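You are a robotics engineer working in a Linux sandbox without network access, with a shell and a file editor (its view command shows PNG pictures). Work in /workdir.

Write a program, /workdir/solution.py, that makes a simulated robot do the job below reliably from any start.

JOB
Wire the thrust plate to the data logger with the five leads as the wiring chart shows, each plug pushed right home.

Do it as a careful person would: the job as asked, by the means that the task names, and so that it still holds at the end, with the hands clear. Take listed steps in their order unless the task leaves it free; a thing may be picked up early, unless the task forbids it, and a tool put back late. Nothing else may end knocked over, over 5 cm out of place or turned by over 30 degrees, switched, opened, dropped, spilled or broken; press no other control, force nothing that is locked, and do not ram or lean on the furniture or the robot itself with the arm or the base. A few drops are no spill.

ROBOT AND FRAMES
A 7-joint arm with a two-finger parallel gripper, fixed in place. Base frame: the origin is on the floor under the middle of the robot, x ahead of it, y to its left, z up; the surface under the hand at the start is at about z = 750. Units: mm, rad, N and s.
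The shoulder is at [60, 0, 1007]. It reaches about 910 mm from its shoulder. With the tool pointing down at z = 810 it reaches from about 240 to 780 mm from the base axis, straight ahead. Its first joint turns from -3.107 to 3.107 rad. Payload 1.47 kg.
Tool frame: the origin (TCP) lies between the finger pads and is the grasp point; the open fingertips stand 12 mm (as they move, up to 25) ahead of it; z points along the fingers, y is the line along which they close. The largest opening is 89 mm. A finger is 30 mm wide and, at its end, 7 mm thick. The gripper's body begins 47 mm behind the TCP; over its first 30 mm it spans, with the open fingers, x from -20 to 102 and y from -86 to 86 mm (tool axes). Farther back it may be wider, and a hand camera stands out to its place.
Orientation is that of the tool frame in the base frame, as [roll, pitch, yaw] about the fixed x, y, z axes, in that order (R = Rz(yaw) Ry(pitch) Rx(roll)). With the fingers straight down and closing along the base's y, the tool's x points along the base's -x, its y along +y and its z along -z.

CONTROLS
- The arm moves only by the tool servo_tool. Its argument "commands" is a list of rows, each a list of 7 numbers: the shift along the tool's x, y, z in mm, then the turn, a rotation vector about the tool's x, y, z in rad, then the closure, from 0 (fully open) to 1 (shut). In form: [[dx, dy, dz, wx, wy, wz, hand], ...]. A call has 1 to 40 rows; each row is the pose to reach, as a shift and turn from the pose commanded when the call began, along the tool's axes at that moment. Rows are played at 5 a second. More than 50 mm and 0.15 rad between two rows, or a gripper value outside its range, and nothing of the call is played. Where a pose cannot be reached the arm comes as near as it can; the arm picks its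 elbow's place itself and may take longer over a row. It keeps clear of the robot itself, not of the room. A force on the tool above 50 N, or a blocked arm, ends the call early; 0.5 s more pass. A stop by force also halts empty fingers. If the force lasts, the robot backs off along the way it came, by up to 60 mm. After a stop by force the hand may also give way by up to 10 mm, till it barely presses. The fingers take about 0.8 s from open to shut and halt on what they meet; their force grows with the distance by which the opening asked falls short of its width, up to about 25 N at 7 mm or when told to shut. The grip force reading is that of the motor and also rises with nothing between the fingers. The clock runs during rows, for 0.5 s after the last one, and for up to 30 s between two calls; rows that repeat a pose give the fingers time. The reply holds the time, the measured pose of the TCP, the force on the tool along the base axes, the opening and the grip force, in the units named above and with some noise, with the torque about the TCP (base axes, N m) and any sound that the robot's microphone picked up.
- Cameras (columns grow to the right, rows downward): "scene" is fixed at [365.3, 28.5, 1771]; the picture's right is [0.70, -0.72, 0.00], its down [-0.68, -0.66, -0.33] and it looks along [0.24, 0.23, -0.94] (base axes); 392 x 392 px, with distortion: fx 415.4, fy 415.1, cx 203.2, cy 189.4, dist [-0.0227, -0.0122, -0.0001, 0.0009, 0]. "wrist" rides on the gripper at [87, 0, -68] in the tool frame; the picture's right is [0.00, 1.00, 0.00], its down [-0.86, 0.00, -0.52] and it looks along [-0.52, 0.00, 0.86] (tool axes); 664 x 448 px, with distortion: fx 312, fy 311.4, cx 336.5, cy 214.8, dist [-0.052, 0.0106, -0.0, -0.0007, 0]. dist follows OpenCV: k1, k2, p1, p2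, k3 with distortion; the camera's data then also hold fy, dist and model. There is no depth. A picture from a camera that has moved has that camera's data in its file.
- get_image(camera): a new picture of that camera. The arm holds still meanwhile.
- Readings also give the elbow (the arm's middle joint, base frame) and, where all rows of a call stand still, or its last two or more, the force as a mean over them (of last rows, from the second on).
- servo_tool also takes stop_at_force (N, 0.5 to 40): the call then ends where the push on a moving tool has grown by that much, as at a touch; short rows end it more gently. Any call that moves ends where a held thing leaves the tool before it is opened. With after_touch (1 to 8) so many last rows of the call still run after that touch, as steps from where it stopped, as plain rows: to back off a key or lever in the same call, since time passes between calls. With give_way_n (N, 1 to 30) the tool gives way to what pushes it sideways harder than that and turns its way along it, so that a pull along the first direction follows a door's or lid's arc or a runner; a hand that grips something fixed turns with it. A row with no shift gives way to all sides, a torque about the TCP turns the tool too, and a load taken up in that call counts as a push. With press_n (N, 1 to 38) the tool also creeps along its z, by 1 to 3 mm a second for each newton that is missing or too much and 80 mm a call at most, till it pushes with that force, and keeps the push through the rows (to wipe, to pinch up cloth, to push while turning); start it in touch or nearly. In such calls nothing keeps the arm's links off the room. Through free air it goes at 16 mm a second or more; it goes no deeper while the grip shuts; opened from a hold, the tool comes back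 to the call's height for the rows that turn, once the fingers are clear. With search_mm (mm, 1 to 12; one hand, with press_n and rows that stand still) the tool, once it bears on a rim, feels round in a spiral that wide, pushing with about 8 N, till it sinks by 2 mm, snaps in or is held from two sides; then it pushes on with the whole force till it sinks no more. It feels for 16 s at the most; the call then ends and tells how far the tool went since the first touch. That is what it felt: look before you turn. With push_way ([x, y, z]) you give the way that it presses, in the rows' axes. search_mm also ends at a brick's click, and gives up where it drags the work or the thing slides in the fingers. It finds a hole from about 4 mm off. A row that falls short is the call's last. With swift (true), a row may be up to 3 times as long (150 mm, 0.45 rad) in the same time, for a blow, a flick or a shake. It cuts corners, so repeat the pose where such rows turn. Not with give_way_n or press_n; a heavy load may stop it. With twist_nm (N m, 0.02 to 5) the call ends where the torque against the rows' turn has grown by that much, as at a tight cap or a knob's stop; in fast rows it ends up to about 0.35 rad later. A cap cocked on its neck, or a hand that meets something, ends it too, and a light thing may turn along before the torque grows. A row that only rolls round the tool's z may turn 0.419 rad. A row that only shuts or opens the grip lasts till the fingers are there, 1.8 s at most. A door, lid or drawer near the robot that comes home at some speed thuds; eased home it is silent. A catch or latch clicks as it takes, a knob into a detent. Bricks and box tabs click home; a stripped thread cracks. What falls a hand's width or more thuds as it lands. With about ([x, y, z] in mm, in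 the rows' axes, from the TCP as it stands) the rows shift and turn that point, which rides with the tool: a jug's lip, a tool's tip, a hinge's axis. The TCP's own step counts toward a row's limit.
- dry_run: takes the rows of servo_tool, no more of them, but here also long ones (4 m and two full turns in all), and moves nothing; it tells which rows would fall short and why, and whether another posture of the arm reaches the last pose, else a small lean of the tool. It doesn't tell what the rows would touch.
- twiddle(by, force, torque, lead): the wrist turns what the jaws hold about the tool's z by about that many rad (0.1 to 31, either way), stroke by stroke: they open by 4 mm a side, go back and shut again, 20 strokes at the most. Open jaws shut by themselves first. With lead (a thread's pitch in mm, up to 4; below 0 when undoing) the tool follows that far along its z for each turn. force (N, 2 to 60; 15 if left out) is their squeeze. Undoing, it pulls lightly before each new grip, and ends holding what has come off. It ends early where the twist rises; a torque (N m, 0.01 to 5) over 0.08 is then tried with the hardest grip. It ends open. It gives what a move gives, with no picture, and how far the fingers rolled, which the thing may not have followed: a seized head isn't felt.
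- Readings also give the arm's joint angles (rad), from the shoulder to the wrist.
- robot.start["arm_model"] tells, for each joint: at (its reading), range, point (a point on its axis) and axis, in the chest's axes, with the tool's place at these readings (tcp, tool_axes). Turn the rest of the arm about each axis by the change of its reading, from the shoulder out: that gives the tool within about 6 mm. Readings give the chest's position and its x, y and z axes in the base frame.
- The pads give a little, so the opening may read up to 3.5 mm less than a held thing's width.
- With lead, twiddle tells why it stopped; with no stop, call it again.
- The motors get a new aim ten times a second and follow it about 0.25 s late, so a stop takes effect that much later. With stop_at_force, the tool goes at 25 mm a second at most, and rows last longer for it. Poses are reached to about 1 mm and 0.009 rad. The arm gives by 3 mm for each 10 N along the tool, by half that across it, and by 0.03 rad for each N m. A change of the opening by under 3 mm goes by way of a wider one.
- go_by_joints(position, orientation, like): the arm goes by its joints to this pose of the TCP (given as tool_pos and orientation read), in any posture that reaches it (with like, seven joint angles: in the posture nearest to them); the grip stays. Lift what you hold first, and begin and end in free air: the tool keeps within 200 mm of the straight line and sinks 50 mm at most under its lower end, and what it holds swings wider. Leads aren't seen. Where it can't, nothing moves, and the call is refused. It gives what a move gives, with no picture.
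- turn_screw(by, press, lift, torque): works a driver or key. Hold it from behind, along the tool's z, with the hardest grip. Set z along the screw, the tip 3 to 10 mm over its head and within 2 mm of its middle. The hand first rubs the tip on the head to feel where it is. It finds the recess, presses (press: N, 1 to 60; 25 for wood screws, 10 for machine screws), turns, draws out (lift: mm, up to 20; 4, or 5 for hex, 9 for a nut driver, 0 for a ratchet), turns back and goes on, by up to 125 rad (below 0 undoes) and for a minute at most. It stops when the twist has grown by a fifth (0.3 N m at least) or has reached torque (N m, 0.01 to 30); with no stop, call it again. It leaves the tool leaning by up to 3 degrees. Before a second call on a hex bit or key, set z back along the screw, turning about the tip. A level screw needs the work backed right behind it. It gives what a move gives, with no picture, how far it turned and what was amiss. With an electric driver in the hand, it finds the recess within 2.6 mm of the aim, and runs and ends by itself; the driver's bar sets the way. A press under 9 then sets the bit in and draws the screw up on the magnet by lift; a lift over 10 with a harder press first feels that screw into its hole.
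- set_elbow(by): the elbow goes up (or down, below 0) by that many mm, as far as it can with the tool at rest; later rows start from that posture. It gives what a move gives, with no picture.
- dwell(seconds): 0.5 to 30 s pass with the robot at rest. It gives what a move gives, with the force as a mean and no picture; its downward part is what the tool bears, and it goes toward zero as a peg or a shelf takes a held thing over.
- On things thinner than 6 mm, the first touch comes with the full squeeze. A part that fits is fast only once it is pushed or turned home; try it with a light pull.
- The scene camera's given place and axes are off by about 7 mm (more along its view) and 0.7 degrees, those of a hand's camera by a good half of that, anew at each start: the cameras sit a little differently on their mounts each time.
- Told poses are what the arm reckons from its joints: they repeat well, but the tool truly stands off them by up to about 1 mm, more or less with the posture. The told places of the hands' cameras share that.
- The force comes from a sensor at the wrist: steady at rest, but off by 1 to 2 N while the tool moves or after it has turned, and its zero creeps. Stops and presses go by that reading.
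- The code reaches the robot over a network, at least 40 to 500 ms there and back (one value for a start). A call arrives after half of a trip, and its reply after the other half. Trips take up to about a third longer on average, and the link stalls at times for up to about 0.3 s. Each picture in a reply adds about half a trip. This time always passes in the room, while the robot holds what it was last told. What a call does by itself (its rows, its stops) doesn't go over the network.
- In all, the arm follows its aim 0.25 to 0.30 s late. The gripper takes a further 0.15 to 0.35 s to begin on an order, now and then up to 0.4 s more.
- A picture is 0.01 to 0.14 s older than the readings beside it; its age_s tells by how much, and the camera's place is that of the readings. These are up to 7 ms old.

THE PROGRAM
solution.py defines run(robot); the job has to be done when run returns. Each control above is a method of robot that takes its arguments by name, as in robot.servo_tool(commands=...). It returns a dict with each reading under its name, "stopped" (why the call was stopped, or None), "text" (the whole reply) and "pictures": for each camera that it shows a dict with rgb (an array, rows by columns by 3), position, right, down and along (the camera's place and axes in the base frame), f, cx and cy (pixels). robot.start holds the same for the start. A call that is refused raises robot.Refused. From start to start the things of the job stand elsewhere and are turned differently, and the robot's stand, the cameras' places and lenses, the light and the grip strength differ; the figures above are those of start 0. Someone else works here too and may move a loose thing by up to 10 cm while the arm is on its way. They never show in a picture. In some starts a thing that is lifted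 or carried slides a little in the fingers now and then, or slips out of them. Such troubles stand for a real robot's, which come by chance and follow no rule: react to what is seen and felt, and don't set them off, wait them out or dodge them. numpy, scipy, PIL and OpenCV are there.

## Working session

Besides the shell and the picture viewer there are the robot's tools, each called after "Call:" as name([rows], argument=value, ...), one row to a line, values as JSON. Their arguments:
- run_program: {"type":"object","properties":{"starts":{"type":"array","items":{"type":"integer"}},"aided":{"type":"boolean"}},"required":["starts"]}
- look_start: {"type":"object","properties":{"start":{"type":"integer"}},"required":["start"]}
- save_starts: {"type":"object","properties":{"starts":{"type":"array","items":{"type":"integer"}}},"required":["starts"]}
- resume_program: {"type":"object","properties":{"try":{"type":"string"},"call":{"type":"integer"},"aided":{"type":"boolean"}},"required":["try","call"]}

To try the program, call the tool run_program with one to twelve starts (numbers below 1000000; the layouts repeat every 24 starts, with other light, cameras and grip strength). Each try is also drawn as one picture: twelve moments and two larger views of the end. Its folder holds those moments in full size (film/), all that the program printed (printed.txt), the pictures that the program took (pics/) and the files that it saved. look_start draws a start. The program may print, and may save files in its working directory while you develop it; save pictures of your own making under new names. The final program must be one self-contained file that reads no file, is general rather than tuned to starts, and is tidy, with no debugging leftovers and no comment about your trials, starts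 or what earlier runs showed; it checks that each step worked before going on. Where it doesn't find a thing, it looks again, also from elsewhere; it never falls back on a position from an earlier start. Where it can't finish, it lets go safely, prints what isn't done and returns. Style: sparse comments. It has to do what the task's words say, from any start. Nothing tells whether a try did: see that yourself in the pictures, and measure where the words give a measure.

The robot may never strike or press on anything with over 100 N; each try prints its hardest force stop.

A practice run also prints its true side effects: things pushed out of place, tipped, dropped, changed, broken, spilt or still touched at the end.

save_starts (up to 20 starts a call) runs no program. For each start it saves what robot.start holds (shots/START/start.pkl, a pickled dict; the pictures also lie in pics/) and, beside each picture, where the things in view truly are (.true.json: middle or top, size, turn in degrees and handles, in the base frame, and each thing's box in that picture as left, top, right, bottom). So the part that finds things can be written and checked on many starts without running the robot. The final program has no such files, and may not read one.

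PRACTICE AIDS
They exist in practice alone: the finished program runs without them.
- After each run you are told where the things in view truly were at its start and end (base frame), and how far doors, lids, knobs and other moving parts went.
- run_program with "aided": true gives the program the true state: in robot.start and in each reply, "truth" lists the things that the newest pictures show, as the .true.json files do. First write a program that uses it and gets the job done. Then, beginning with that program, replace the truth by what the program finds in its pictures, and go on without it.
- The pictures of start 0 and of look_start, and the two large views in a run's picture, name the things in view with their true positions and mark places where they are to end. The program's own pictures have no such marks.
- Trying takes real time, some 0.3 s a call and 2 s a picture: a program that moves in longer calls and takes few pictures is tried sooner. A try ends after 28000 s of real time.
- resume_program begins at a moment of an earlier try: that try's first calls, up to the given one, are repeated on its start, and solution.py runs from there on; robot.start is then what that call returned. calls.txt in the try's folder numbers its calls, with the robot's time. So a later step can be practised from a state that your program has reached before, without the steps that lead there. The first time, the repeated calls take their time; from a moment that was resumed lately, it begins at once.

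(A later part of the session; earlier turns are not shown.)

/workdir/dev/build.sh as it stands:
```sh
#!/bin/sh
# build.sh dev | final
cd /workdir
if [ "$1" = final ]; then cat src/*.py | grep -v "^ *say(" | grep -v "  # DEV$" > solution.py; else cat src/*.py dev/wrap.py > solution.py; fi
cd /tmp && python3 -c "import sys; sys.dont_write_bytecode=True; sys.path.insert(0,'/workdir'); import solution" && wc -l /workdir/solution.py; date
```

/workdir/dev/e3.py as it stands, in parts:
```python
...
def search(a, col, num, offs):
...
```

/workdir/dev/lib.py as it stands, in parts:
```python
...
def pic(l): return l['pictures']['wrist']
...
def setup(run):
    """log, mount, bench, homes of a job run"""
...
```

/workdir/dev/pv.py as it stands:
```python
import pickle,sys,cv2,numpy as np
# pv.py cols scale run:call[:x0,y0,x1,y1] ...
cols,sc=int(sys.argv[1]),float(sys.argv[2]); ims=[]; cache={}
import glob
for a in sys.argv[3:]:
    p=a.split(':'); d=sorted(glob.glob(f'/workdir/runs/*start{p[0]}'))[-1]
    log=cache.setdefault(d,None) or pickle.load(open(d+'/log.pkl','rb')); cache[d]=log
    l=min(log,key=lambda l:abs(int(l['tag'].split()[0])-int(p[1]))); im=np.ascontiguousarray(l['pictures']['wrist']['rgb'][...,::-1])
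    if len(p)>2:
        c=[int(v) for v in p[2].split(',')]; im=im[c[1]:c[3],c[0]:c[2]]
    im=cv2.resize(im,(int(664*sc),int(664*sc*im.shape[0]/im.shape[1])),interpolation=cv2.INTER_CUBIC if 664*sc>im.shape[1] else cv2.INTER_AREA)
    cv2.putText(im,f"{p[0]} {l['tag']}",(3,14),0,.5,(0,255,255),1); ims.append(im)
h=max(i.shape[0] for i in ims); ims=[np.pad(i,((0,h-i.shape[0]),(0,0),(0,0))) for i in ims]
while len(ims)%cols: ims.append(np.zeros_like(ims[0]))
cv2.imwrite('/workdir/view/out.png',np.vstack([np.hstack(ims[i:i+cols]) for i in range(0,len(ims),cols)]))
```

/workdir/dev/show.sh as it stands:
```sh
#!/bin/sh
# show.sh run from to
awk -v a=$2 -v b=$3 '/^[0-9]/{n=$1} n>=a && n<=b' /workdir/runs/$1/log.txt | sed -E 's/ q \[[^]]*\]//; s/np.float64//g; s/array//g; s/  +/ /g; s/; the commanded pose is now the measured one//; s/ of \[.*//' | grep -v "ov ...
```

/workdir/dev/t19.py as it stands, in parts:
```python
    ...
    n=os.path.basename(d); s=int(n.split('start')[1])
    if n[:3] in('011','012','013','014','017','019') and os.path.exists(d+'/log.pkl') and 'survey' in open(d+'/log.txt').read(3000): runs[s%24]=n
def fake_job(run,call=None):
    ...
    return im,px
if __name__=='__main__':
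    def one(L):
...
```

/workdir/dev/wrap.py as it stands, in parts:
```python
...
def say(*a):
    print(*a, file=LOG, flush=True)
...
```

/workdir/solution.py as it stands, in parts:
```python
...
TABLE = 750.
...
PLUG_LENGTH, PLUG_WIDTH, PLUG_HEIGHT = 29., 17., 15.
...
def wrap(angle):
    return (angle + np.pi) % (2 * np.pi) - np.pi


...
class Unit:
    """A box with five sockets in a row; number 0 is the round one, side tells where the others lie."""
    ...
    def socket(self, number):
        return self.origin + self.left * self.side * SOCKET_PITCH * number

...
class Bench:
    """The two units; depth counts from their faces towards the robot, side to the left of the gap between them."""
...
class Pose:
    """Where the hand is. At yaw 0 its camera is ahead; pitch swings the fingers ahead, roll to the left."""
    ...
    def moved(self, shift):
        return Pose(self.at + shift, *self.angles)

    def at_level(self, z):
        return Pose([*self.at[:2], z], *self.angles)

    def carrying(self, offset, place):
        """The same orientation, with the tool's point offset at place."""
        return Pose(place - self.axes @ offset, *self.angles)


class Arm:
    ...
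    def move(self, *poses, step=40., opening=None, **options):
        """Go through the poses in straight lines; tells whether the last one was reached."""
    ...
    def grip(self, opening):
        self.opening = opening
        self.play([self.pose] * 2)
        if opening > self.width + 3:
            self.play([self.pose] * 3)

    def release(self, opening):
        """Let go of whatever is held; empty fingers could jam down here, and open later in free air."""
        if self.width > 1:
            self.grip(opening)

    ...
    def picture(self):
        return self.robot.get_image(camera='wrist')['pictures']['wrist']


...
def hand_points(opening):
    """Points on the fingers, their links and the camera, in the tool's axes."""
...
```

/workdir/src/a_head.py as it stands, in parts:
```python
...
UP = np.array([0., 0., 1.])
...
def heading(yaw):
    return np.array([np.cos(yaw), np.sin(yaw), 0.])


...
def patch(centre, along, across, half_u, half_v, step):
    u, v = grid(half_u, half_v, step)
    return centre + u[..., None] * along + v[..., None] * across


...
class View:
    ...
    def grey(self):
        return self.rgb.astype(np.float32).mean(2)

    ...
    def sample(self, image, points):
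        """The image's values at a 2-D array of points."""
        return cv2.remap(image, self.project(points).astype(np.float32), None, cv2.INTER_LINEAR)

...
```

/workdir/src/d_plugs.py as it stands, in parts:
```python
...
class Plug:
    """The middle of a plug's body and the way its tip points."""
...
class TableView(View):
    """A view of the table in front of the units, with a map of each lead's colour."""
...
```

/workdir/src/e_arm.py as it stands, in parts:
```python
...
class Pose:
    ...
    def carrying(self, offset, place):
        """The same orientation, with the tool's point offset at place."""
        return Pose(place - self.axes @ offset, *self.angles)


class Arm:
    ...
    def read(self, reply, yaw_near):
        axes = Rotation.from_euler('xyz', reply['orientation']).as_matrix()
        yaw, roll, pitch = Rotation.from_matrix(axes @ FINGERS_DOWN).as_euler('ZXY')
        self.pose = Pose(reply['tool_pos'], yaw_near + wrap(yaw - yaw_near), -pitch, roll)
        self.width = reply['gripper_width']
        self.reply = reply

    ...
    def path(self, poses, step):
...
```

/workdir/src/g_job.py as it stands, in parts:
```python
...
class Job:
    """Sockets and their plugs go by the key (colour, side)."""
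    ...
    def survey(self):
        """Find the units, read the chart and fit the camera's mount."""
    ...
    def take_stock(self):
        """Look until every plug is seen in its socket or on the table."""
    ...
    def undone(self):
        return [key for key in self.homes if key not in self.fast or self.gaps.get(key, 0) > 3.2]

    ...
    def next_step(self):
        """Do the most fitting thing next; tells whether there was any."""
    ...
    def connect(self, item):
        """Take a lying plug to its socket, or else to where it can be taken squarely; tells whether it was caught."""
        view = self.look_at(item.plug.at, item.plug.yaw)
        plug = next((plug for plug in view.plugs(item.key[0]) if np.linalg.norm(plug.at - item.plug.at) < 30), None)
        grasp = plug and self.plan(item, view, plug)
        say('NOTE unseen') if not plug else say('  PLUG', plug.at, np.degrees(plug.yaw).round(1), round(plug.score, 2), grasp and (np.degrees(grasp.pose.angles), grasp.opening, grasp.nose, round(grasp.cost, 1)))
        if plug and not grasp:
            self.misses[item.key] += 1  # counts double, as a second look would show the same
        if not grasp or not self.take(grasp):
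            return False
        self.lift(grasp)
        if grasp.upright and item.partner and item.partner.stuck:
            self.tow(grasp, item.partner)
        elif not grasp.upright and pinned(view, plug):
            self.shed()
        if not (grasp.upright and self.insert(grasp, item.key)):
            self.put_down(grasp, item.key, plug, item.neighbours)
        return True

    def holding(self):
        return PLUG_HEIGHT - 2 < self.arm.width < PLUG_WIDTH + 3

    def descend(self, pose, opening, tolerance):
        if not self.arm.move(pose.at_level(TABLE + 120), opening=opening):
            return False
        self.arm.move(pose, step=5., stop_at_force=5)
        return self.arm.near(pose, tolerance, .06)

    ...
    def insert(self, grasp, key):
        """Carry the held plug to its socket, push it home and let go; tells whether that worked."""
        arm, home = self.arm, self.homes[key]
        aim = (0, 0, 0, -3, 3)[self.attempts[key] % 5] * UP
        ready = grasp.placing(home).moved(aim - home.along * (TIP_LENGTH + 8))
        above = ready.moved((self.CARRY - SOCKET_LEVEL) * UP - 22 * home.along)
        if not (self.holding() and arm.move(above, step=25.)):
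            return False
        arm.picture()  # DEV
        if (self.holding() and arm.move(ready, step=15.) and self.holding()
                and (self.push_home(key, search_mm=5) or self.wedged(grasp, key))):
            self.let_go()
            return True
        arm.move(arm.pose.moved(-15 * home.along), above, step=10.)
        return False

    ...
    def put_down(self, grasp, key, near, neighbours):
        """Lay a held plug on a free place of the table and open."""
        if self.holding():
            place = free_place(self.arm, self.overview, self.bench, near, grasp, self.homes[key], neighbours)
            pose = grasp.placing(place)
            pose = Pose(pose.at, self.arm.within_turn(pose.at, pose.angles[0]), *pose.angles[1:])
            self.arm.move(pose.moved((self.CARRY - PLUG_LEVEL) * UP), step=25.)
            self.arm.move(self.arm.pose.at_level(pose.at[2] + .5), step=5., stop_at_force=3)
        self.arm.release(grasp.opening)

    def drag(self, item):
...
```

View /workdir/view/out.png

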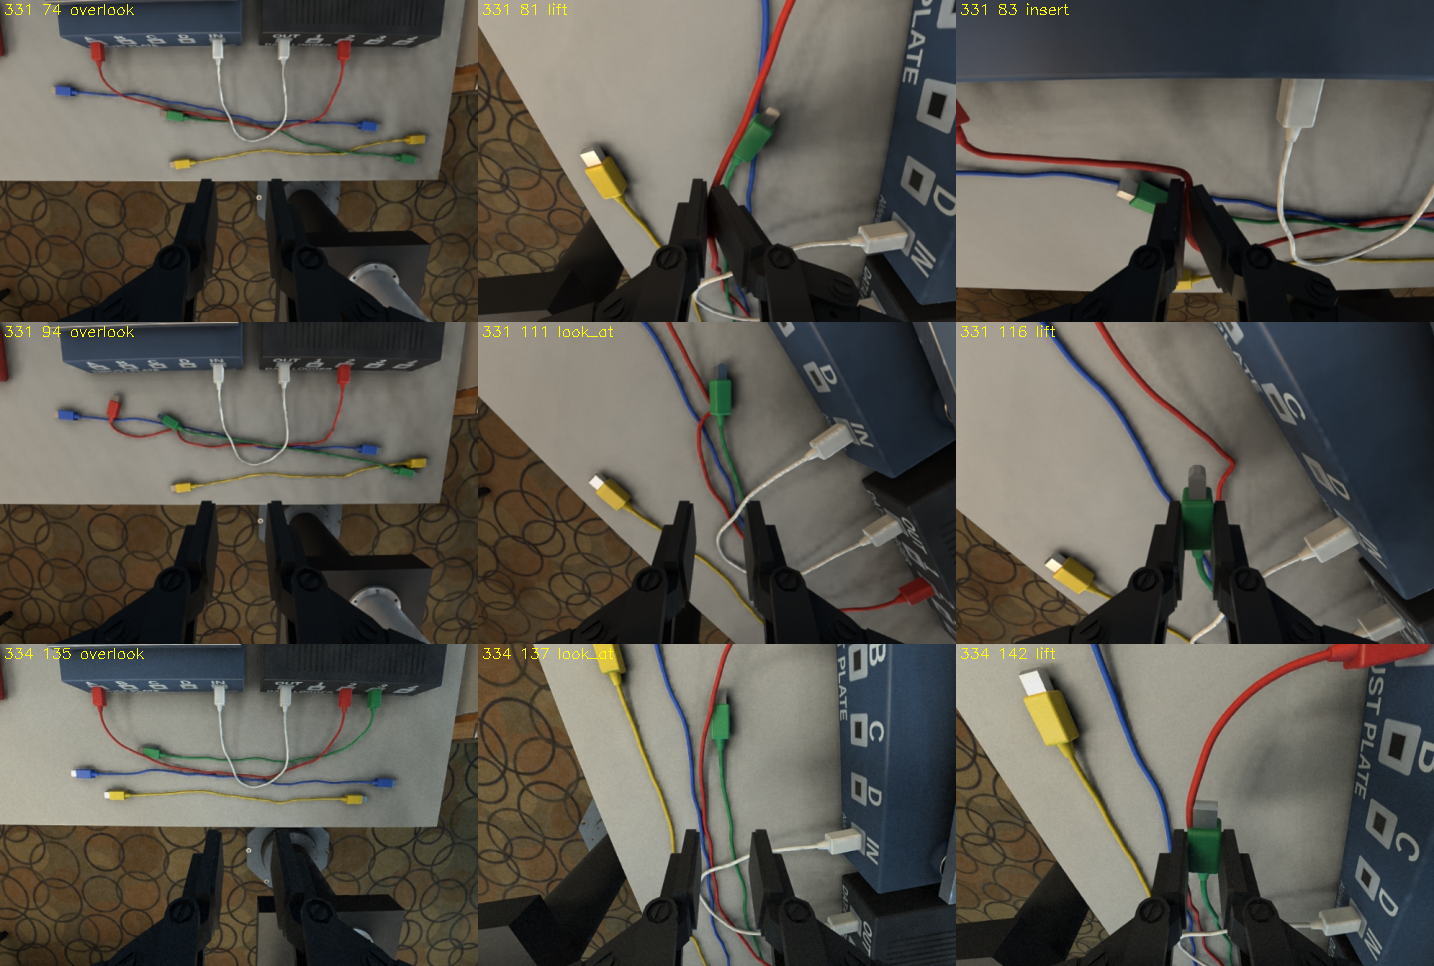

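```bash
cd /workdir && grep -n -A14 "def roll_over" dev/src_014/g_job.py; grep -n -B2 -A3 "roll_over(" dev/src_014/g_job.py | head -20; cat > dev/t21.py <<'E'
# what the picture after each lift shows of the held plug
from lib import *
import re,multiprocessing as mp
cv2.setNumThreads(1)
def one(d):
    run=os.path.basename(d); log,m,b,H=setup(run); out=[]
    lines=open(d+'/log.txt').read().split('\n'); by={int(l['tag'].split()[0]):l for l in log}
    for i,line in enumerate(lines):
        mm=re.search(r"CHOOSE \('(\w+)'",line)
        if mm: col=mm[1]; nose=None; widths=[]
        if line.startswith('  PLUG') and 'None' not in line:
            a=re.findall(r'array\(\[(.*?)\]\)',line); ang=np.radians(np.array(a[0].split(','),float)); nose=np.array(a[1].split(','),float)
        if 'connect>lift PIC' in line and nose is not None:
            l=by[int(line.split()[0])]; p=l['pose']; ax=Rotation.from_euler('xyz',p['orientation']).as_matrix()
            v=TableView(pic(l),m,b); al=heading(ang[0]); plug=Plug(col,np.array(p['tool_pos'])+ax@nose-al*14.5,ang[0])
            top=patch(plug.at+6*UP,plug.along,plug.across,11,5,1.)
            rest=' '.join(lines[i:i+12]); rest=rest.split('CHOOSE')[0]
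            out.append((run[-3:],int(line.split()[0]),col,round(float((v.sample(v.maps[col],top)>.4).mean()),2),round(float(np.median(v.sample(v.grey,top))/np.median(v.grey[v.plain>0])),2),p['gripper_width'],round(np.degrees(ang[2])),'snap' in rest))
    return out
if __name__=='__main__':
    with mp.Pool(2) as pool: R=sum(pool.map(one,sorted(sum([glob.glob(f'/workdir/runs/{a}_start*') for a in sys.argv[1:]],[]))),[])
    pickle.dump(R,open('/tmp/held.pkl','wb'))
    for c in ('white','red','green','blue','yellow'):
        r=[x for x in R if x[2]==c and x[5]>13]; print(c,len(r),np.percentile([x[3] for x in r],[5,25,50])*100,sorted(r,key=lambda x:x[3])[:5])
    print([x for x in R if x[5]<13])
E
cd dev && time python3 t21.py 021 022 023
```

```text
white 88 [0. 0. 0.] [('263', 113, 'white', 0.0, 0.92, 17.2, 0, True), ('272', 20, 'white', 0.0, 0.88, 18.3, 10, False), ('272', 43, 'white', 0.0, 0.41, 17.1, 0, True), ('272', 59, 'white', 0.0, 0.77, 17.1, 0, True), ('280', 20, 'white', 0.0, 0.79, 18.3, 14, False)]
red 90 [ 51.3  94.  100. ] [('321', 139, 'red', 0.32, 0.15, 17.2, 0, True), ('329', 122, 'red', 0.36, 0.13, 16.7, 0, True), ('319', 122, 'red', 0.38, 0.14, 16.9, 0, True), ('267', 105, 'red', 0.42, 0.15, 17.0, 0, True), ('267', 74, 'red', 0.49, 0.17, 16.6, 0, False)]
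green 81 [14. 41. 68.] [('332', 126, 'green', 0.01, 0.63, 16.7, 0, True), ('331', 81, 'green', 0.04, 0.19, 17.6, 0, False), ('324', 137, 'green', 0.07, 0.53, 17.1, 0, True), ('328', 140, 'green', 0.12, 0.55, 17.2, 0, True), ('335', 151, 'green', 0.14, 0.55, 17.2, 0, True)]
blue 63 [62.5 92.5 99. ] [('319', 138, 'blue', 0.4, 0.16, 16.9, 0, True), ('272', 149, 'blue', 0.49, 0.59, 16.8, 0, True), ('329', 153, 'blue', 0.57, 0.17, 17.3, 0, True), ('267', 136, 'blue', 0.62, 0.17, 17.0, 0, True), ('334', 187, 'blue', 0.67, 0.64, 16.8, 0, True)]
yellow 60 [ 89.9 100.  100. ] [('329', 183, 'yellow', 0.49, 0.23, 16.7, 0, True), ('319', 184, 'yellow', 0.64, 0.26, 16.9, 0, True), ('267', 152, 'yellow', 0.68, 0.27, 17.0, 0, True), ('321', 204, 'yellow', 0.91, 0.43, 17.2, 0, True), ('330', 196, 'yellow', 0.95, 0.5, 17.2, 0, True)]
[('263', 143, 'green', 0.04, 0.25, 0.0, 0, False), ('326', 65, 'red', 0.04, 0.21, 0.0, -14, False)]
real	3m17.183s
user	4m57.721s
sys	0m44.587s
```

```bash
cd /workdir && cat dev/x_roll.py; dev/show.sh 023_start331 109 127 150 | cut -c1-150; sed -n '114,118p' runs/023_start331/calls.txt | cut -c1-150
```

```text
def _run(robot):
    job = Job(robot); job.survey(); job.take_stock(); arm = job.arm
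    for item in job.loose: job.assess(item)
    items = sorted([i for i in job.loose if i.grasp and i.grasp.upright and i.plug.colour != 'white' and job.bench.depth(i.plug.at) > 100], key=lambda i: i.grasp.cost)[:3]
    for item, amount in zip(items, (1., 1.1, .9)):
        plug = item.plug; out = []
        for way in (1, 1, 0):
            view = job.look_at(plug.at, plug.yaw)
            plug = next((p for p in view.plugs(plug.colour) if np.linalg.norm(p.at - plug.at) < 45), None)
            if not plug: out.append('unseen'); break
            grasp = Grasp(straddle(plug, arm.within_turn(plug.at, plug.yaw), .04, 0, TABLE + 9.5), OPENING, plug)
            job.take(grasp); w = arm.width; out.append((w, round(plug.score, 2), way))
            if way:
                roll = amount * np.sign(plug.across @ job.bench.inward)
                pose = Pose(plug.at, *grasp.pose.angles[:2], roll).carrying(grasp.nose, plug.at + plug.along * PLUG_LENGTH / 2)
                pose = pose.at_level(TABLE + 1.5 - (hand_points(22.) @ pose.axes[2]).min())
                arm.move(arm.pose.moved(25 * UP), pose.moved(25 * UP), step=15.)
                arm.move(pose, step=5., stop_at_force=3)
                arm.picture()
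                arm.grip(22.)
                arm.picture()
                arm.move(arm.pose.moved(-25 * arm.pose.axes[:, 2] * [1, 1, 0] + 2 * UP), step=4.)
                arm.picture()
            else:
                arm.grip(OPENING)
            job.rise()
        print(item.key, amount, out)
109 take_stock>overlook PIC 29
 STOCK {('red', -1): (-0.2), ('red', 1): (-0.3), ('white', -1): (0.2), ('white', 1): (1.4)} [('yellow', 0.9), ('yellow', 0.84), ('green', 0.95), ('gre
 CHOOSE ('green', 1) connect [512.5 432. 757.5] 53.0
111 connect>look_at PIC 30
 PLUG [511. 431.4 757.5] 53.7 0.95 (([53.7, 9.7, -0. ]), 27.0, ([19.1, -0. , 27.5]), (1.7))
112 descend>move t 258.2 [505.1 424.1 869.7] [53.5 9.3 0.1] F [ 0.1 -0.1 -0.5] w 26.9 
113 descend>move t 262.8 [506.5 424.5 782.6] [53.5 9.8 0. ] F [-0.1 -0.2 2. ] w 27.3 
114 take>grip t 264.5 [506.2 424.3 781.5] [53.5 9.8 0. ] F [0.2 0.2 0.6] w 14.8 
115 lift>move t 266.0 [506.3 424.2 831.7] [53.5 9.8 0. ] F [ 0.1 -0.1 0. ] w 14.8 
116 connect>lift PIC 31
117 insert>move t 269.0 [514.6 398.2 832.6] [ 0.3 10.1 -0.1] F [0. 0. 0.] w 15.2 
118 connect>insert PIC 32
119 insert>move t 270.8 [536.4 397.6 807.6] [-0.2 9.6 0.2] F [0. 0. 0.1] w 15.2 
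120 push_home>push t 288.5 [544.1 396.5 811.7] [0.5 9.1 0.4] F [-8.1 2.8 0.3] w 14.8 {'the tool went since the first touch': [-0.2, -1.6, 5.4]}
121 push_home>push t 290.3 [544. 395.2 811.5] [0.5 9. 0.3] F [-8.5 2.2 0.3] w 14.8 
 PUSH ('green', 1) off [-13.2 -2.2 3.5] None
122 insert>move t 292.2 [520.2 394.4 832.9] [-1. 10.2 -0.3] F [ 0.1 0.1 -0.2] w 14.8 
123 put_down>move t 295.1 [503.4 404.8 832.2] [53.7 10.1 0.1] F [ 0. 0.1 -0.3] w 15.2 
124 put_down>move t 298.3 [503.6 403.6 782. ] [53.6 10.1 0.1] F [0.1 0.2 0.3] w 15.2 
125 release>grip t 299.8 [503.5 403.7 782.1] [53.6 9.9 -0.4] F [-0.2 0. 0. ] w 26.9 
126 rise>move t 301.5 [504. 403.6 875.3] [53.6 10. -0.4] F [ 0. -0.1 0. ] w 26.9 
114 264.5 s servo_tool
115 266.0 s servo_tool
116 266.2 s get_image
117 269.0 s servo_tool
118 269.2 s get_image
```

```bash
cd /workdir && python3 - <<'E'
def sub(f,a,b):
    s=open(f).read(); assert s.count(a)==1,(f,a,s.count(a)); open(f,'w').write(s.replace(a,b))
g='src/g_job.py'
sub(g,"""        if not (self.holding() and arm.move(above, step=25.)):
""","""        if not (self.holding() and arm.move(above, step=10., stop_at_force=6)):
""")
sub(g,"""        if not (grasp.upright and self.insert(grasp, item.key)):
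""","""        if not (grasp.upright and not self.on_edge(item.key) and self.insert(grasp, item.key)):
""")
sub(g,"""    def descend(self,""",'''    def on_edge(self, key):
        """Whether a flat plug is held by its broad faces, so that it wouldn't fit its socket."""
        return self.wiring[key[0]][key[1]] > 0 and self.arm.width < (PLUG_WIDTH + PLUG_HEIGHT) / 2

    def descend(self,''')
sub(g,"""            self.arm.move(self.arm.pose.at_level(pose.at[2] + .5), step=5., stop_at_force=3)
        self.arm.release(grasp.opening)
""",'''            if self.on_edge(key):
                self.roll_over(grasp)
            else:
                self.arm.move(self.arm.pose.at_level(pose.at[2] + .5), step=5., stop_at_force=3)
        self.arm.release(grasp.opening)

    def roll_over(self, grasp):
        """Lean the hand far over towards the robot and let the held plug slide off onto its broad face."""
        arm = self.arm
        yaw, pitch, _ = arm.pose.angles
        roll = np.copysign(1.05, heading(yaw + np.pi / 2) @ self.bench.inward)
        pose = Pose(arm.pose.at, yaw, pitch, roll).carrying(grasp.nose, arm.pose.at + arm.pose.axes @ grasp.nose)
        pose = pose.at_level(TABLE + 1.5 - (hand_points(grasp.opening) @ pose.axes[2]).min())
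        arm.move(pose.moved(35 * UP), step=15.)
        arm.move(pose, step=5., stop_at_force=3)
        arm.picture()  # DEV
        arm.grip(grasp.opening)
        arm.picture()  # DEV
        arm.move(arm.pose.moved(-30 * arm.pose.axes[:, 2] * [1, 1, 0] + 2 * UP), step=4., stop_at_force=6)
        arm.picture()  # DEV
''')
E
cat > dev/x_seed.py <<'E'
def _run(robot):
    job = Job(robot); job.survey(); job.tried = set(job.homes); job.take_stock(); job.fast = set(job.gaps); job.tried = set(job.gaps)
    job.spans.update({'white': 385, 'red': 585, 'blue': 585, 'green': 465, 'yellow': 465})
    for _ in range(STEPS):
        if not (job.undone() and job.next_step()): break
        job.take_stock()
        say('  STOCK', {k: round(g, 1) for k, g in job.gaps.items()}, [(i.plug.colour, round(i.plug.score, 2)) for i in job.loose])
    print(job.undone())
STEPS = 14
E
cat src/*.py dev/wrap.py dev/x_seed.py > solution.py
```

```text
(no output)
```

Call:
resume_program(try="023_start331", call=109)

```text
start 331: the program ran to its end; ended at 278 s after 12 calls; force stops 0; side effects: none; picture: runs/024_start331/film.png
truly, at the start (base frame, mm): white lead middle [546.0, 221.0, 754.0]; white plug middle [544.0, 401.0, 760.0], turned -157.0 degrees; white plug middle [534.0, 38.0, 757.0], turned 11.0 degrees; red lead middle [541.0, 228.0, 753.0]; red plug middle [516.0, 521.0, 757.0], turned -176.0 degrees; red plug middle [561.0, -66.0, 757.0], turned 4.0 degrees; green lead middle [411.0, 203.0, 754.0]; green plug middle [455.0, 433.0, 757.0], turned 169.0 degrees; green plug middle [369.0, -28.0, 757.0], turned -9.0 degrees; blue lead middle [470.0, 352.0, 753.0]; blue plug middle [504.0, 644.0, 757.0], turned 173.0 degrees; blue plug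 middle [435.0, 59.0, 757.0], turned -7.0 degrees; yellow lead middle [384.0, 191.0, 753.0]; yellow plug middle [362.0, 424.0, 757.0], turned -174.0 degrees; yellow plug middle [409.0, -41.0, 757.0], turned 4.0 degrees
truly, at the end (base frame, mm): white lead middle [466.0, 282.0, 768.0]; white plug middle [567.0, 346.0, 784.0], turned 90.0 degrees; white plug middle [566.0, 234.0, 785.0], turned 90.0 degrees; red lead middle [477.0, 324.0, 764.0]; red plug middle [568.0, 554.0, 785.0], turned 90.0 degrees; red plug middle [568.0, 130.0, 784.0], turned 89.0 degrees; green lead middle [441.0, 212.0, 756.0]; green plug middle [513.0, 433.0, 761.0], turned 144.0 degrees; green plug middle [391.0, -18.0, 758.0], turned 4.0 degrees; blue lead middle [465.0, 353.0, 753.0]; blue plug middle [504.0, 644.0, 757.0], turned 174.0 degrees; blue plug middle [435.0, 62.0, 757.0], turned -4.0 degrees; yellow lead middle [385.0, 191.0, 753.0]; yellow plug middle [361.0, 424.0, 757.0], turned -174.0 degrees; yellow plug middle [409.0, -41.0, 757.0], turned 4.0 degrees; mug middle [640.0, -270.0, 972.0], turned -120.0 degrees
_run
    job = Job(robot); job.survey(); job.tried = set(job.homes); job.take_stock(); job.fast = set(job.gaps); job.tried = set(job.gaps)
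                                                                ~~~~~~~~~~~~~~^^
  File "solution.py", line 843, in take_stock
    views.append(self.overlook(*place))
                 ~~~~~~~~~~~~~^^^^^^^^
  File "solution.py", line 809, in overlook
    pose = Pose([0, 0, 0], self.bench.yaw, .35).carrying(CAMERA, self.bench.point(depth, side, TABLE + height))
                           ^^^^^^^^^^^^^^
AttributeError: 'NoneType' object has no attribute 'yaw'
```

```bash
cd /workdir && mv runs/024_start331 runs/024_x331 && cat > dev/seed.py <<'E'
# seed.py run steps [extra.py] : solution.py that resumes a run with its calibration
from lib import *
log,m,b,H=setup(sys.argv[1])
U={s:(u.origin.tolist(),float(u.yaw),s) for s,u in b.units.items()}
code=f'''
def seeded(robot):
    job = Job(robot); job.mount = np.array({m.tolist()}); U = {{s: Unit(*v) for s, v in {U}.items()}}
    job.bench = Bench(U); job.wiring = W = {{'red': {{1: 4, -1: 2}}, 'yellow': {{1: 3, -1: 1}}, 'blue': {{1: 2, -1: 4}}, 'green': {{1: 1, -1: 3}}, 'white': {{1: 0, -1: 0}}}}
    job.homes = {{(c, s): Plug(c, U[s].socket(W[c][s]) - U[s].inward * 14.5, U[s].yaw) for c in W for s in U}}
    job.tried = set(job.homes); job.take_stock(); job.fast = set(job.gaps); job.tried = set(job.gaps)
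    job.spans.update({{'white': 385, 'red': 585, 'blue': 585, 'green': 465, 'yellow': 465}})
    return job
def _run(robot):
    job = seeded(robot)
    for _ in range({sys.argv[2]}):
        if not (job.undone() and job.next_step()): break
        job.take_stock()
        say('  STOCK', {{k: round(g, 1) for k, g in job.gaps.items()}}, [(i.plug.colour, round(i.plug.score, 2)) for i in job.loose])
    print(job.undone())
'''
src=''.join(open(f).read() for f in sorted(glob.glob('/workdir/src/*.py'))+['/workdir/dev/wrap.py'])
open('/workdir/solution.py','w').write(src+code+''.join(open(f).read() for f in sys.argv[3:]))
E
cd dev && python3 seed.py 023_start331 12
```

```text
(no output)
```

Call:
resume_program(try="023_start331", call=109)

```text
start 331: the program ran to its end; ended at 513 s after 114 calls; force stops 0; side effects: none; picture: runs/025_start331/film.png
truly, at the start (base frame, mm): white lead middle [546.0, 221.0, 754.0]; white plug middle [544.0, 401.0, 760.0], turned -157.0 degrees; white plug middle [534.0, 38.0, 757.0], turned 11.0 degrees; red lead middle [541.0, 228.0, 753.0]; red plug middle [516.0, 521.0, 757.0], turned -176.0 degrees; red plug middle [561.0, -66.0, 757.0], turned 4.0 degrees; green lead middle [411.0, 203.0, 754.0]; green plug middle [455.0, 433.0, 757.0], turned 169.0 degrees; green plug middle [369.0, -28.0, 757.0], turned -9.0 degrees; blue lead middle [470.0, 352.0, 753.0]; blue plug middle [504.0, 644.0, 757.0], turned 173.0 degrees; blue plug middle [435.0, 59.0, 757.0], turned -7.0 degrees; yellow lead middle [384.0, 191.0, 753.0]; yellow plug middle [362.0, 424.0, 757.0], turned -174.0 degrees; yellow plug middle [409.0, -41.0, 757.0], turned 4.0 degrees
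truly, at the end (base frame, mm): white lead middle [465.0, 286.0, 767.0]; white plug middle [567.0, 346.0, 784.0], turned 90.0 degrees; white plug middle [566.0, 234.0, 784.0], turned 90.0 degrees; red lead middle [493.0, 322.0, 763.0]; red plug middle [568.0, 554.0, 784.0], turned 91.0 degrees; red plug middle [568.0, 130.0, 784.0], turned 89.0 degrees; green lead middle [477.0, 240.0, 771.0]; green plug middle [568.0, 398.0, 784.0], turned -89.0 degrees; green plug middle [568.0, 78.0, 784.0], turned -90.0 degrees; blue lead middle [462.0, 236.0, 763.0]; blue plug middle [568.0, 450.0, 784.0], turned 90.0 degrees; blue plug middle [568.0, 26.0, 784.0], turned 90.0 degrees; yellow lead middle [475.0, 339.0, 772.0]; yellow plug middle [568.0, 502.0, 784.0], turned 90.0 degrees; yellow plug middle [568.0, 182.0, 784.0], turned 89.0 degrees
[]
```

```bash
cd /workdir && python3 dev/sum.py 025; dev/show.sh 025_start331 1 34 130 | grep -v "PIC\|STOCK" | cut -c1-130; python3 dev/pv.py 4 .55 331:12 331:14 331:16 331:19
```

```text
025_start331 512s g+@2 w15.2 PUTDOWN ROLL PUTDOWN ROLL PUTDOWN ROLL PUTDOWN | g+@22 | b+@37 | b-@53 | g-@69 push[4.  0.5 1.2]snap | y-@84 | y+@99
 CHOOSE ('green', 1) connect [512.9 432.2 757.5] 53.0
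 PLUG [511.2 431.8 757.5] 54.0 0.96 (([54. , 9.7, -0. ]), 27.0, ([19.1, -0. , 27.5]), (1.7))
5 descend>move t 260.9 [506. 424.5 869.3] [54. 9.9 -0. ] F [ 0.2 -0.4 -0.3] w 26.9 
6 descend>move t 265.4 [506.2 424.7 783. ] [53.9 10. -0. ] F [0.4 0.4 1.2] w 26.9 
7 take>grip t 267.1 [506.2 424.5 781.8] [53.9 9.7 -0.1] F [0.1 0.1 0.5] w 15.2 
8 lift>move t 268.7 [506.4 424.6 832.6] [53.9 9.7 -0.1] F [ 0. -0.2 -0.2] w 15.2 
10 put_down>move t 270.4 [504.1 404.5 832.1] [53.9 9.7 -0.1] F [ 0. 0. -0.2] w 15.2 
11 roll_over>move t 273.3 [486.4 416.8 819.6] [ 53.8 10.2 -60. ] F [-1.8 -0.3 -1.1] w 15.2 
12 roll_over>move t 275.7 [487.2 416.4 785.2] [ 54.5 8.9 -60.2] F [ 0.1 0.2 -0.3] w 15.2 
14 roll_over>grip t 277.4 [487.2 416.4 785.3] [ 54.5 8.9 -60.2] F [ 0. 0.1 -0.4] w 26.9 
16 roll_over>move t 280.1 [463.1 428.4 787.1] [ 54.5 8.9 -60.2] F [0. 0.1 0. ] w 26.9 
18 release>grip t 281.5 [463.3 428.2 787.1] [ 54.5 8.9 -60.2] F [0. 0.1 0. ] w 26.9 
19 rise>move t 283.2 [462.7 427.6 874.9] [ 54.5 8.9 -60.2] F [0. 0.1 0. ] w 26.9 
21 overlook>jump t 288.5 [ 407. 305.1 1095.9] [-0.1 20. 0.1] F [1.5 0.3 1.3] w 26.9 
 CHOOSE ('green', 1) connect [499.6 423.6 757.5] 51.0
 PLUG [498.6 423.5 757.5] 50.3 0.97 (([50.3, 9.7, -0. ]), 27.0, ([19.1, -0. , 27.5]), (2.1))
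25 descend>move t 296.5 [493.1 417. 870.1] [50.3 9.9 0. ] F [1.8 0.1 1.2] w 26.9 
26 descend>move t 301.1 [493.1 416. 781.6] [50.3 10. 0. ] F [0. 0.1 0.3] w 26.9 
27 take>grip t 302.8 [493.1 415.9 781.7] [50.3 10. 0. ] F [ 0.2 -0.2 0.1] w 17.2 
28 lift>move t 304.3 [492.7 416.2 832. ] [50.3 9.9 0. ] F [ 0.1 0. -0.2] w 17.2 
30 insert>move t 307.3 [513.6 397.6 832.5] [-0. 9.8 -0.1] F [-0.1 0.1 -0.1] w 16.8 
32 insert>move t 309.1 [536.1 397.3 808.3] [-0. 9.9 -0.1] F [ 0.1 0.1 -0.1] w 16.8 
33 push_home>push t 314.0 [557.7 398.8 808.7] [-0.1 6.8 -1. ] F [-1.5 -0.2 0.2] w 16.8 stopped in row 2: it sank and bears again, 
 PUSH ('green', 1) off [1.1 1.4 0.4] snap
34 let_go>grip t 315.5 [557.7 398.8 808.6] [-0.2 6.8 -1. ] F [0. 0.1 0. ] w 26.9 
```

View /workdir/view/out.png

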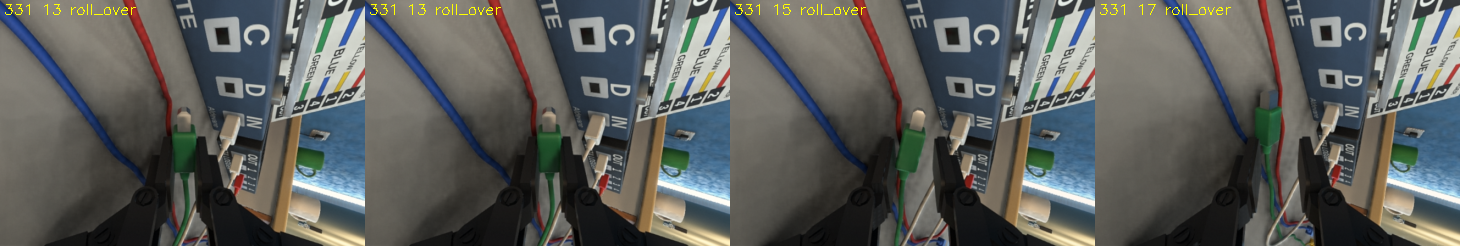

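```bash
cd /workdir && mv runs/025_start331 runs/025_x331; cat src/*.py | grep -v "^ *say(" | awk 'length>120{print length": "$0}'; dev/build.sh dev
```

```text
1216 /workdir/solution.py
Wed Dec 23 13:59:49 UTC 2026
```

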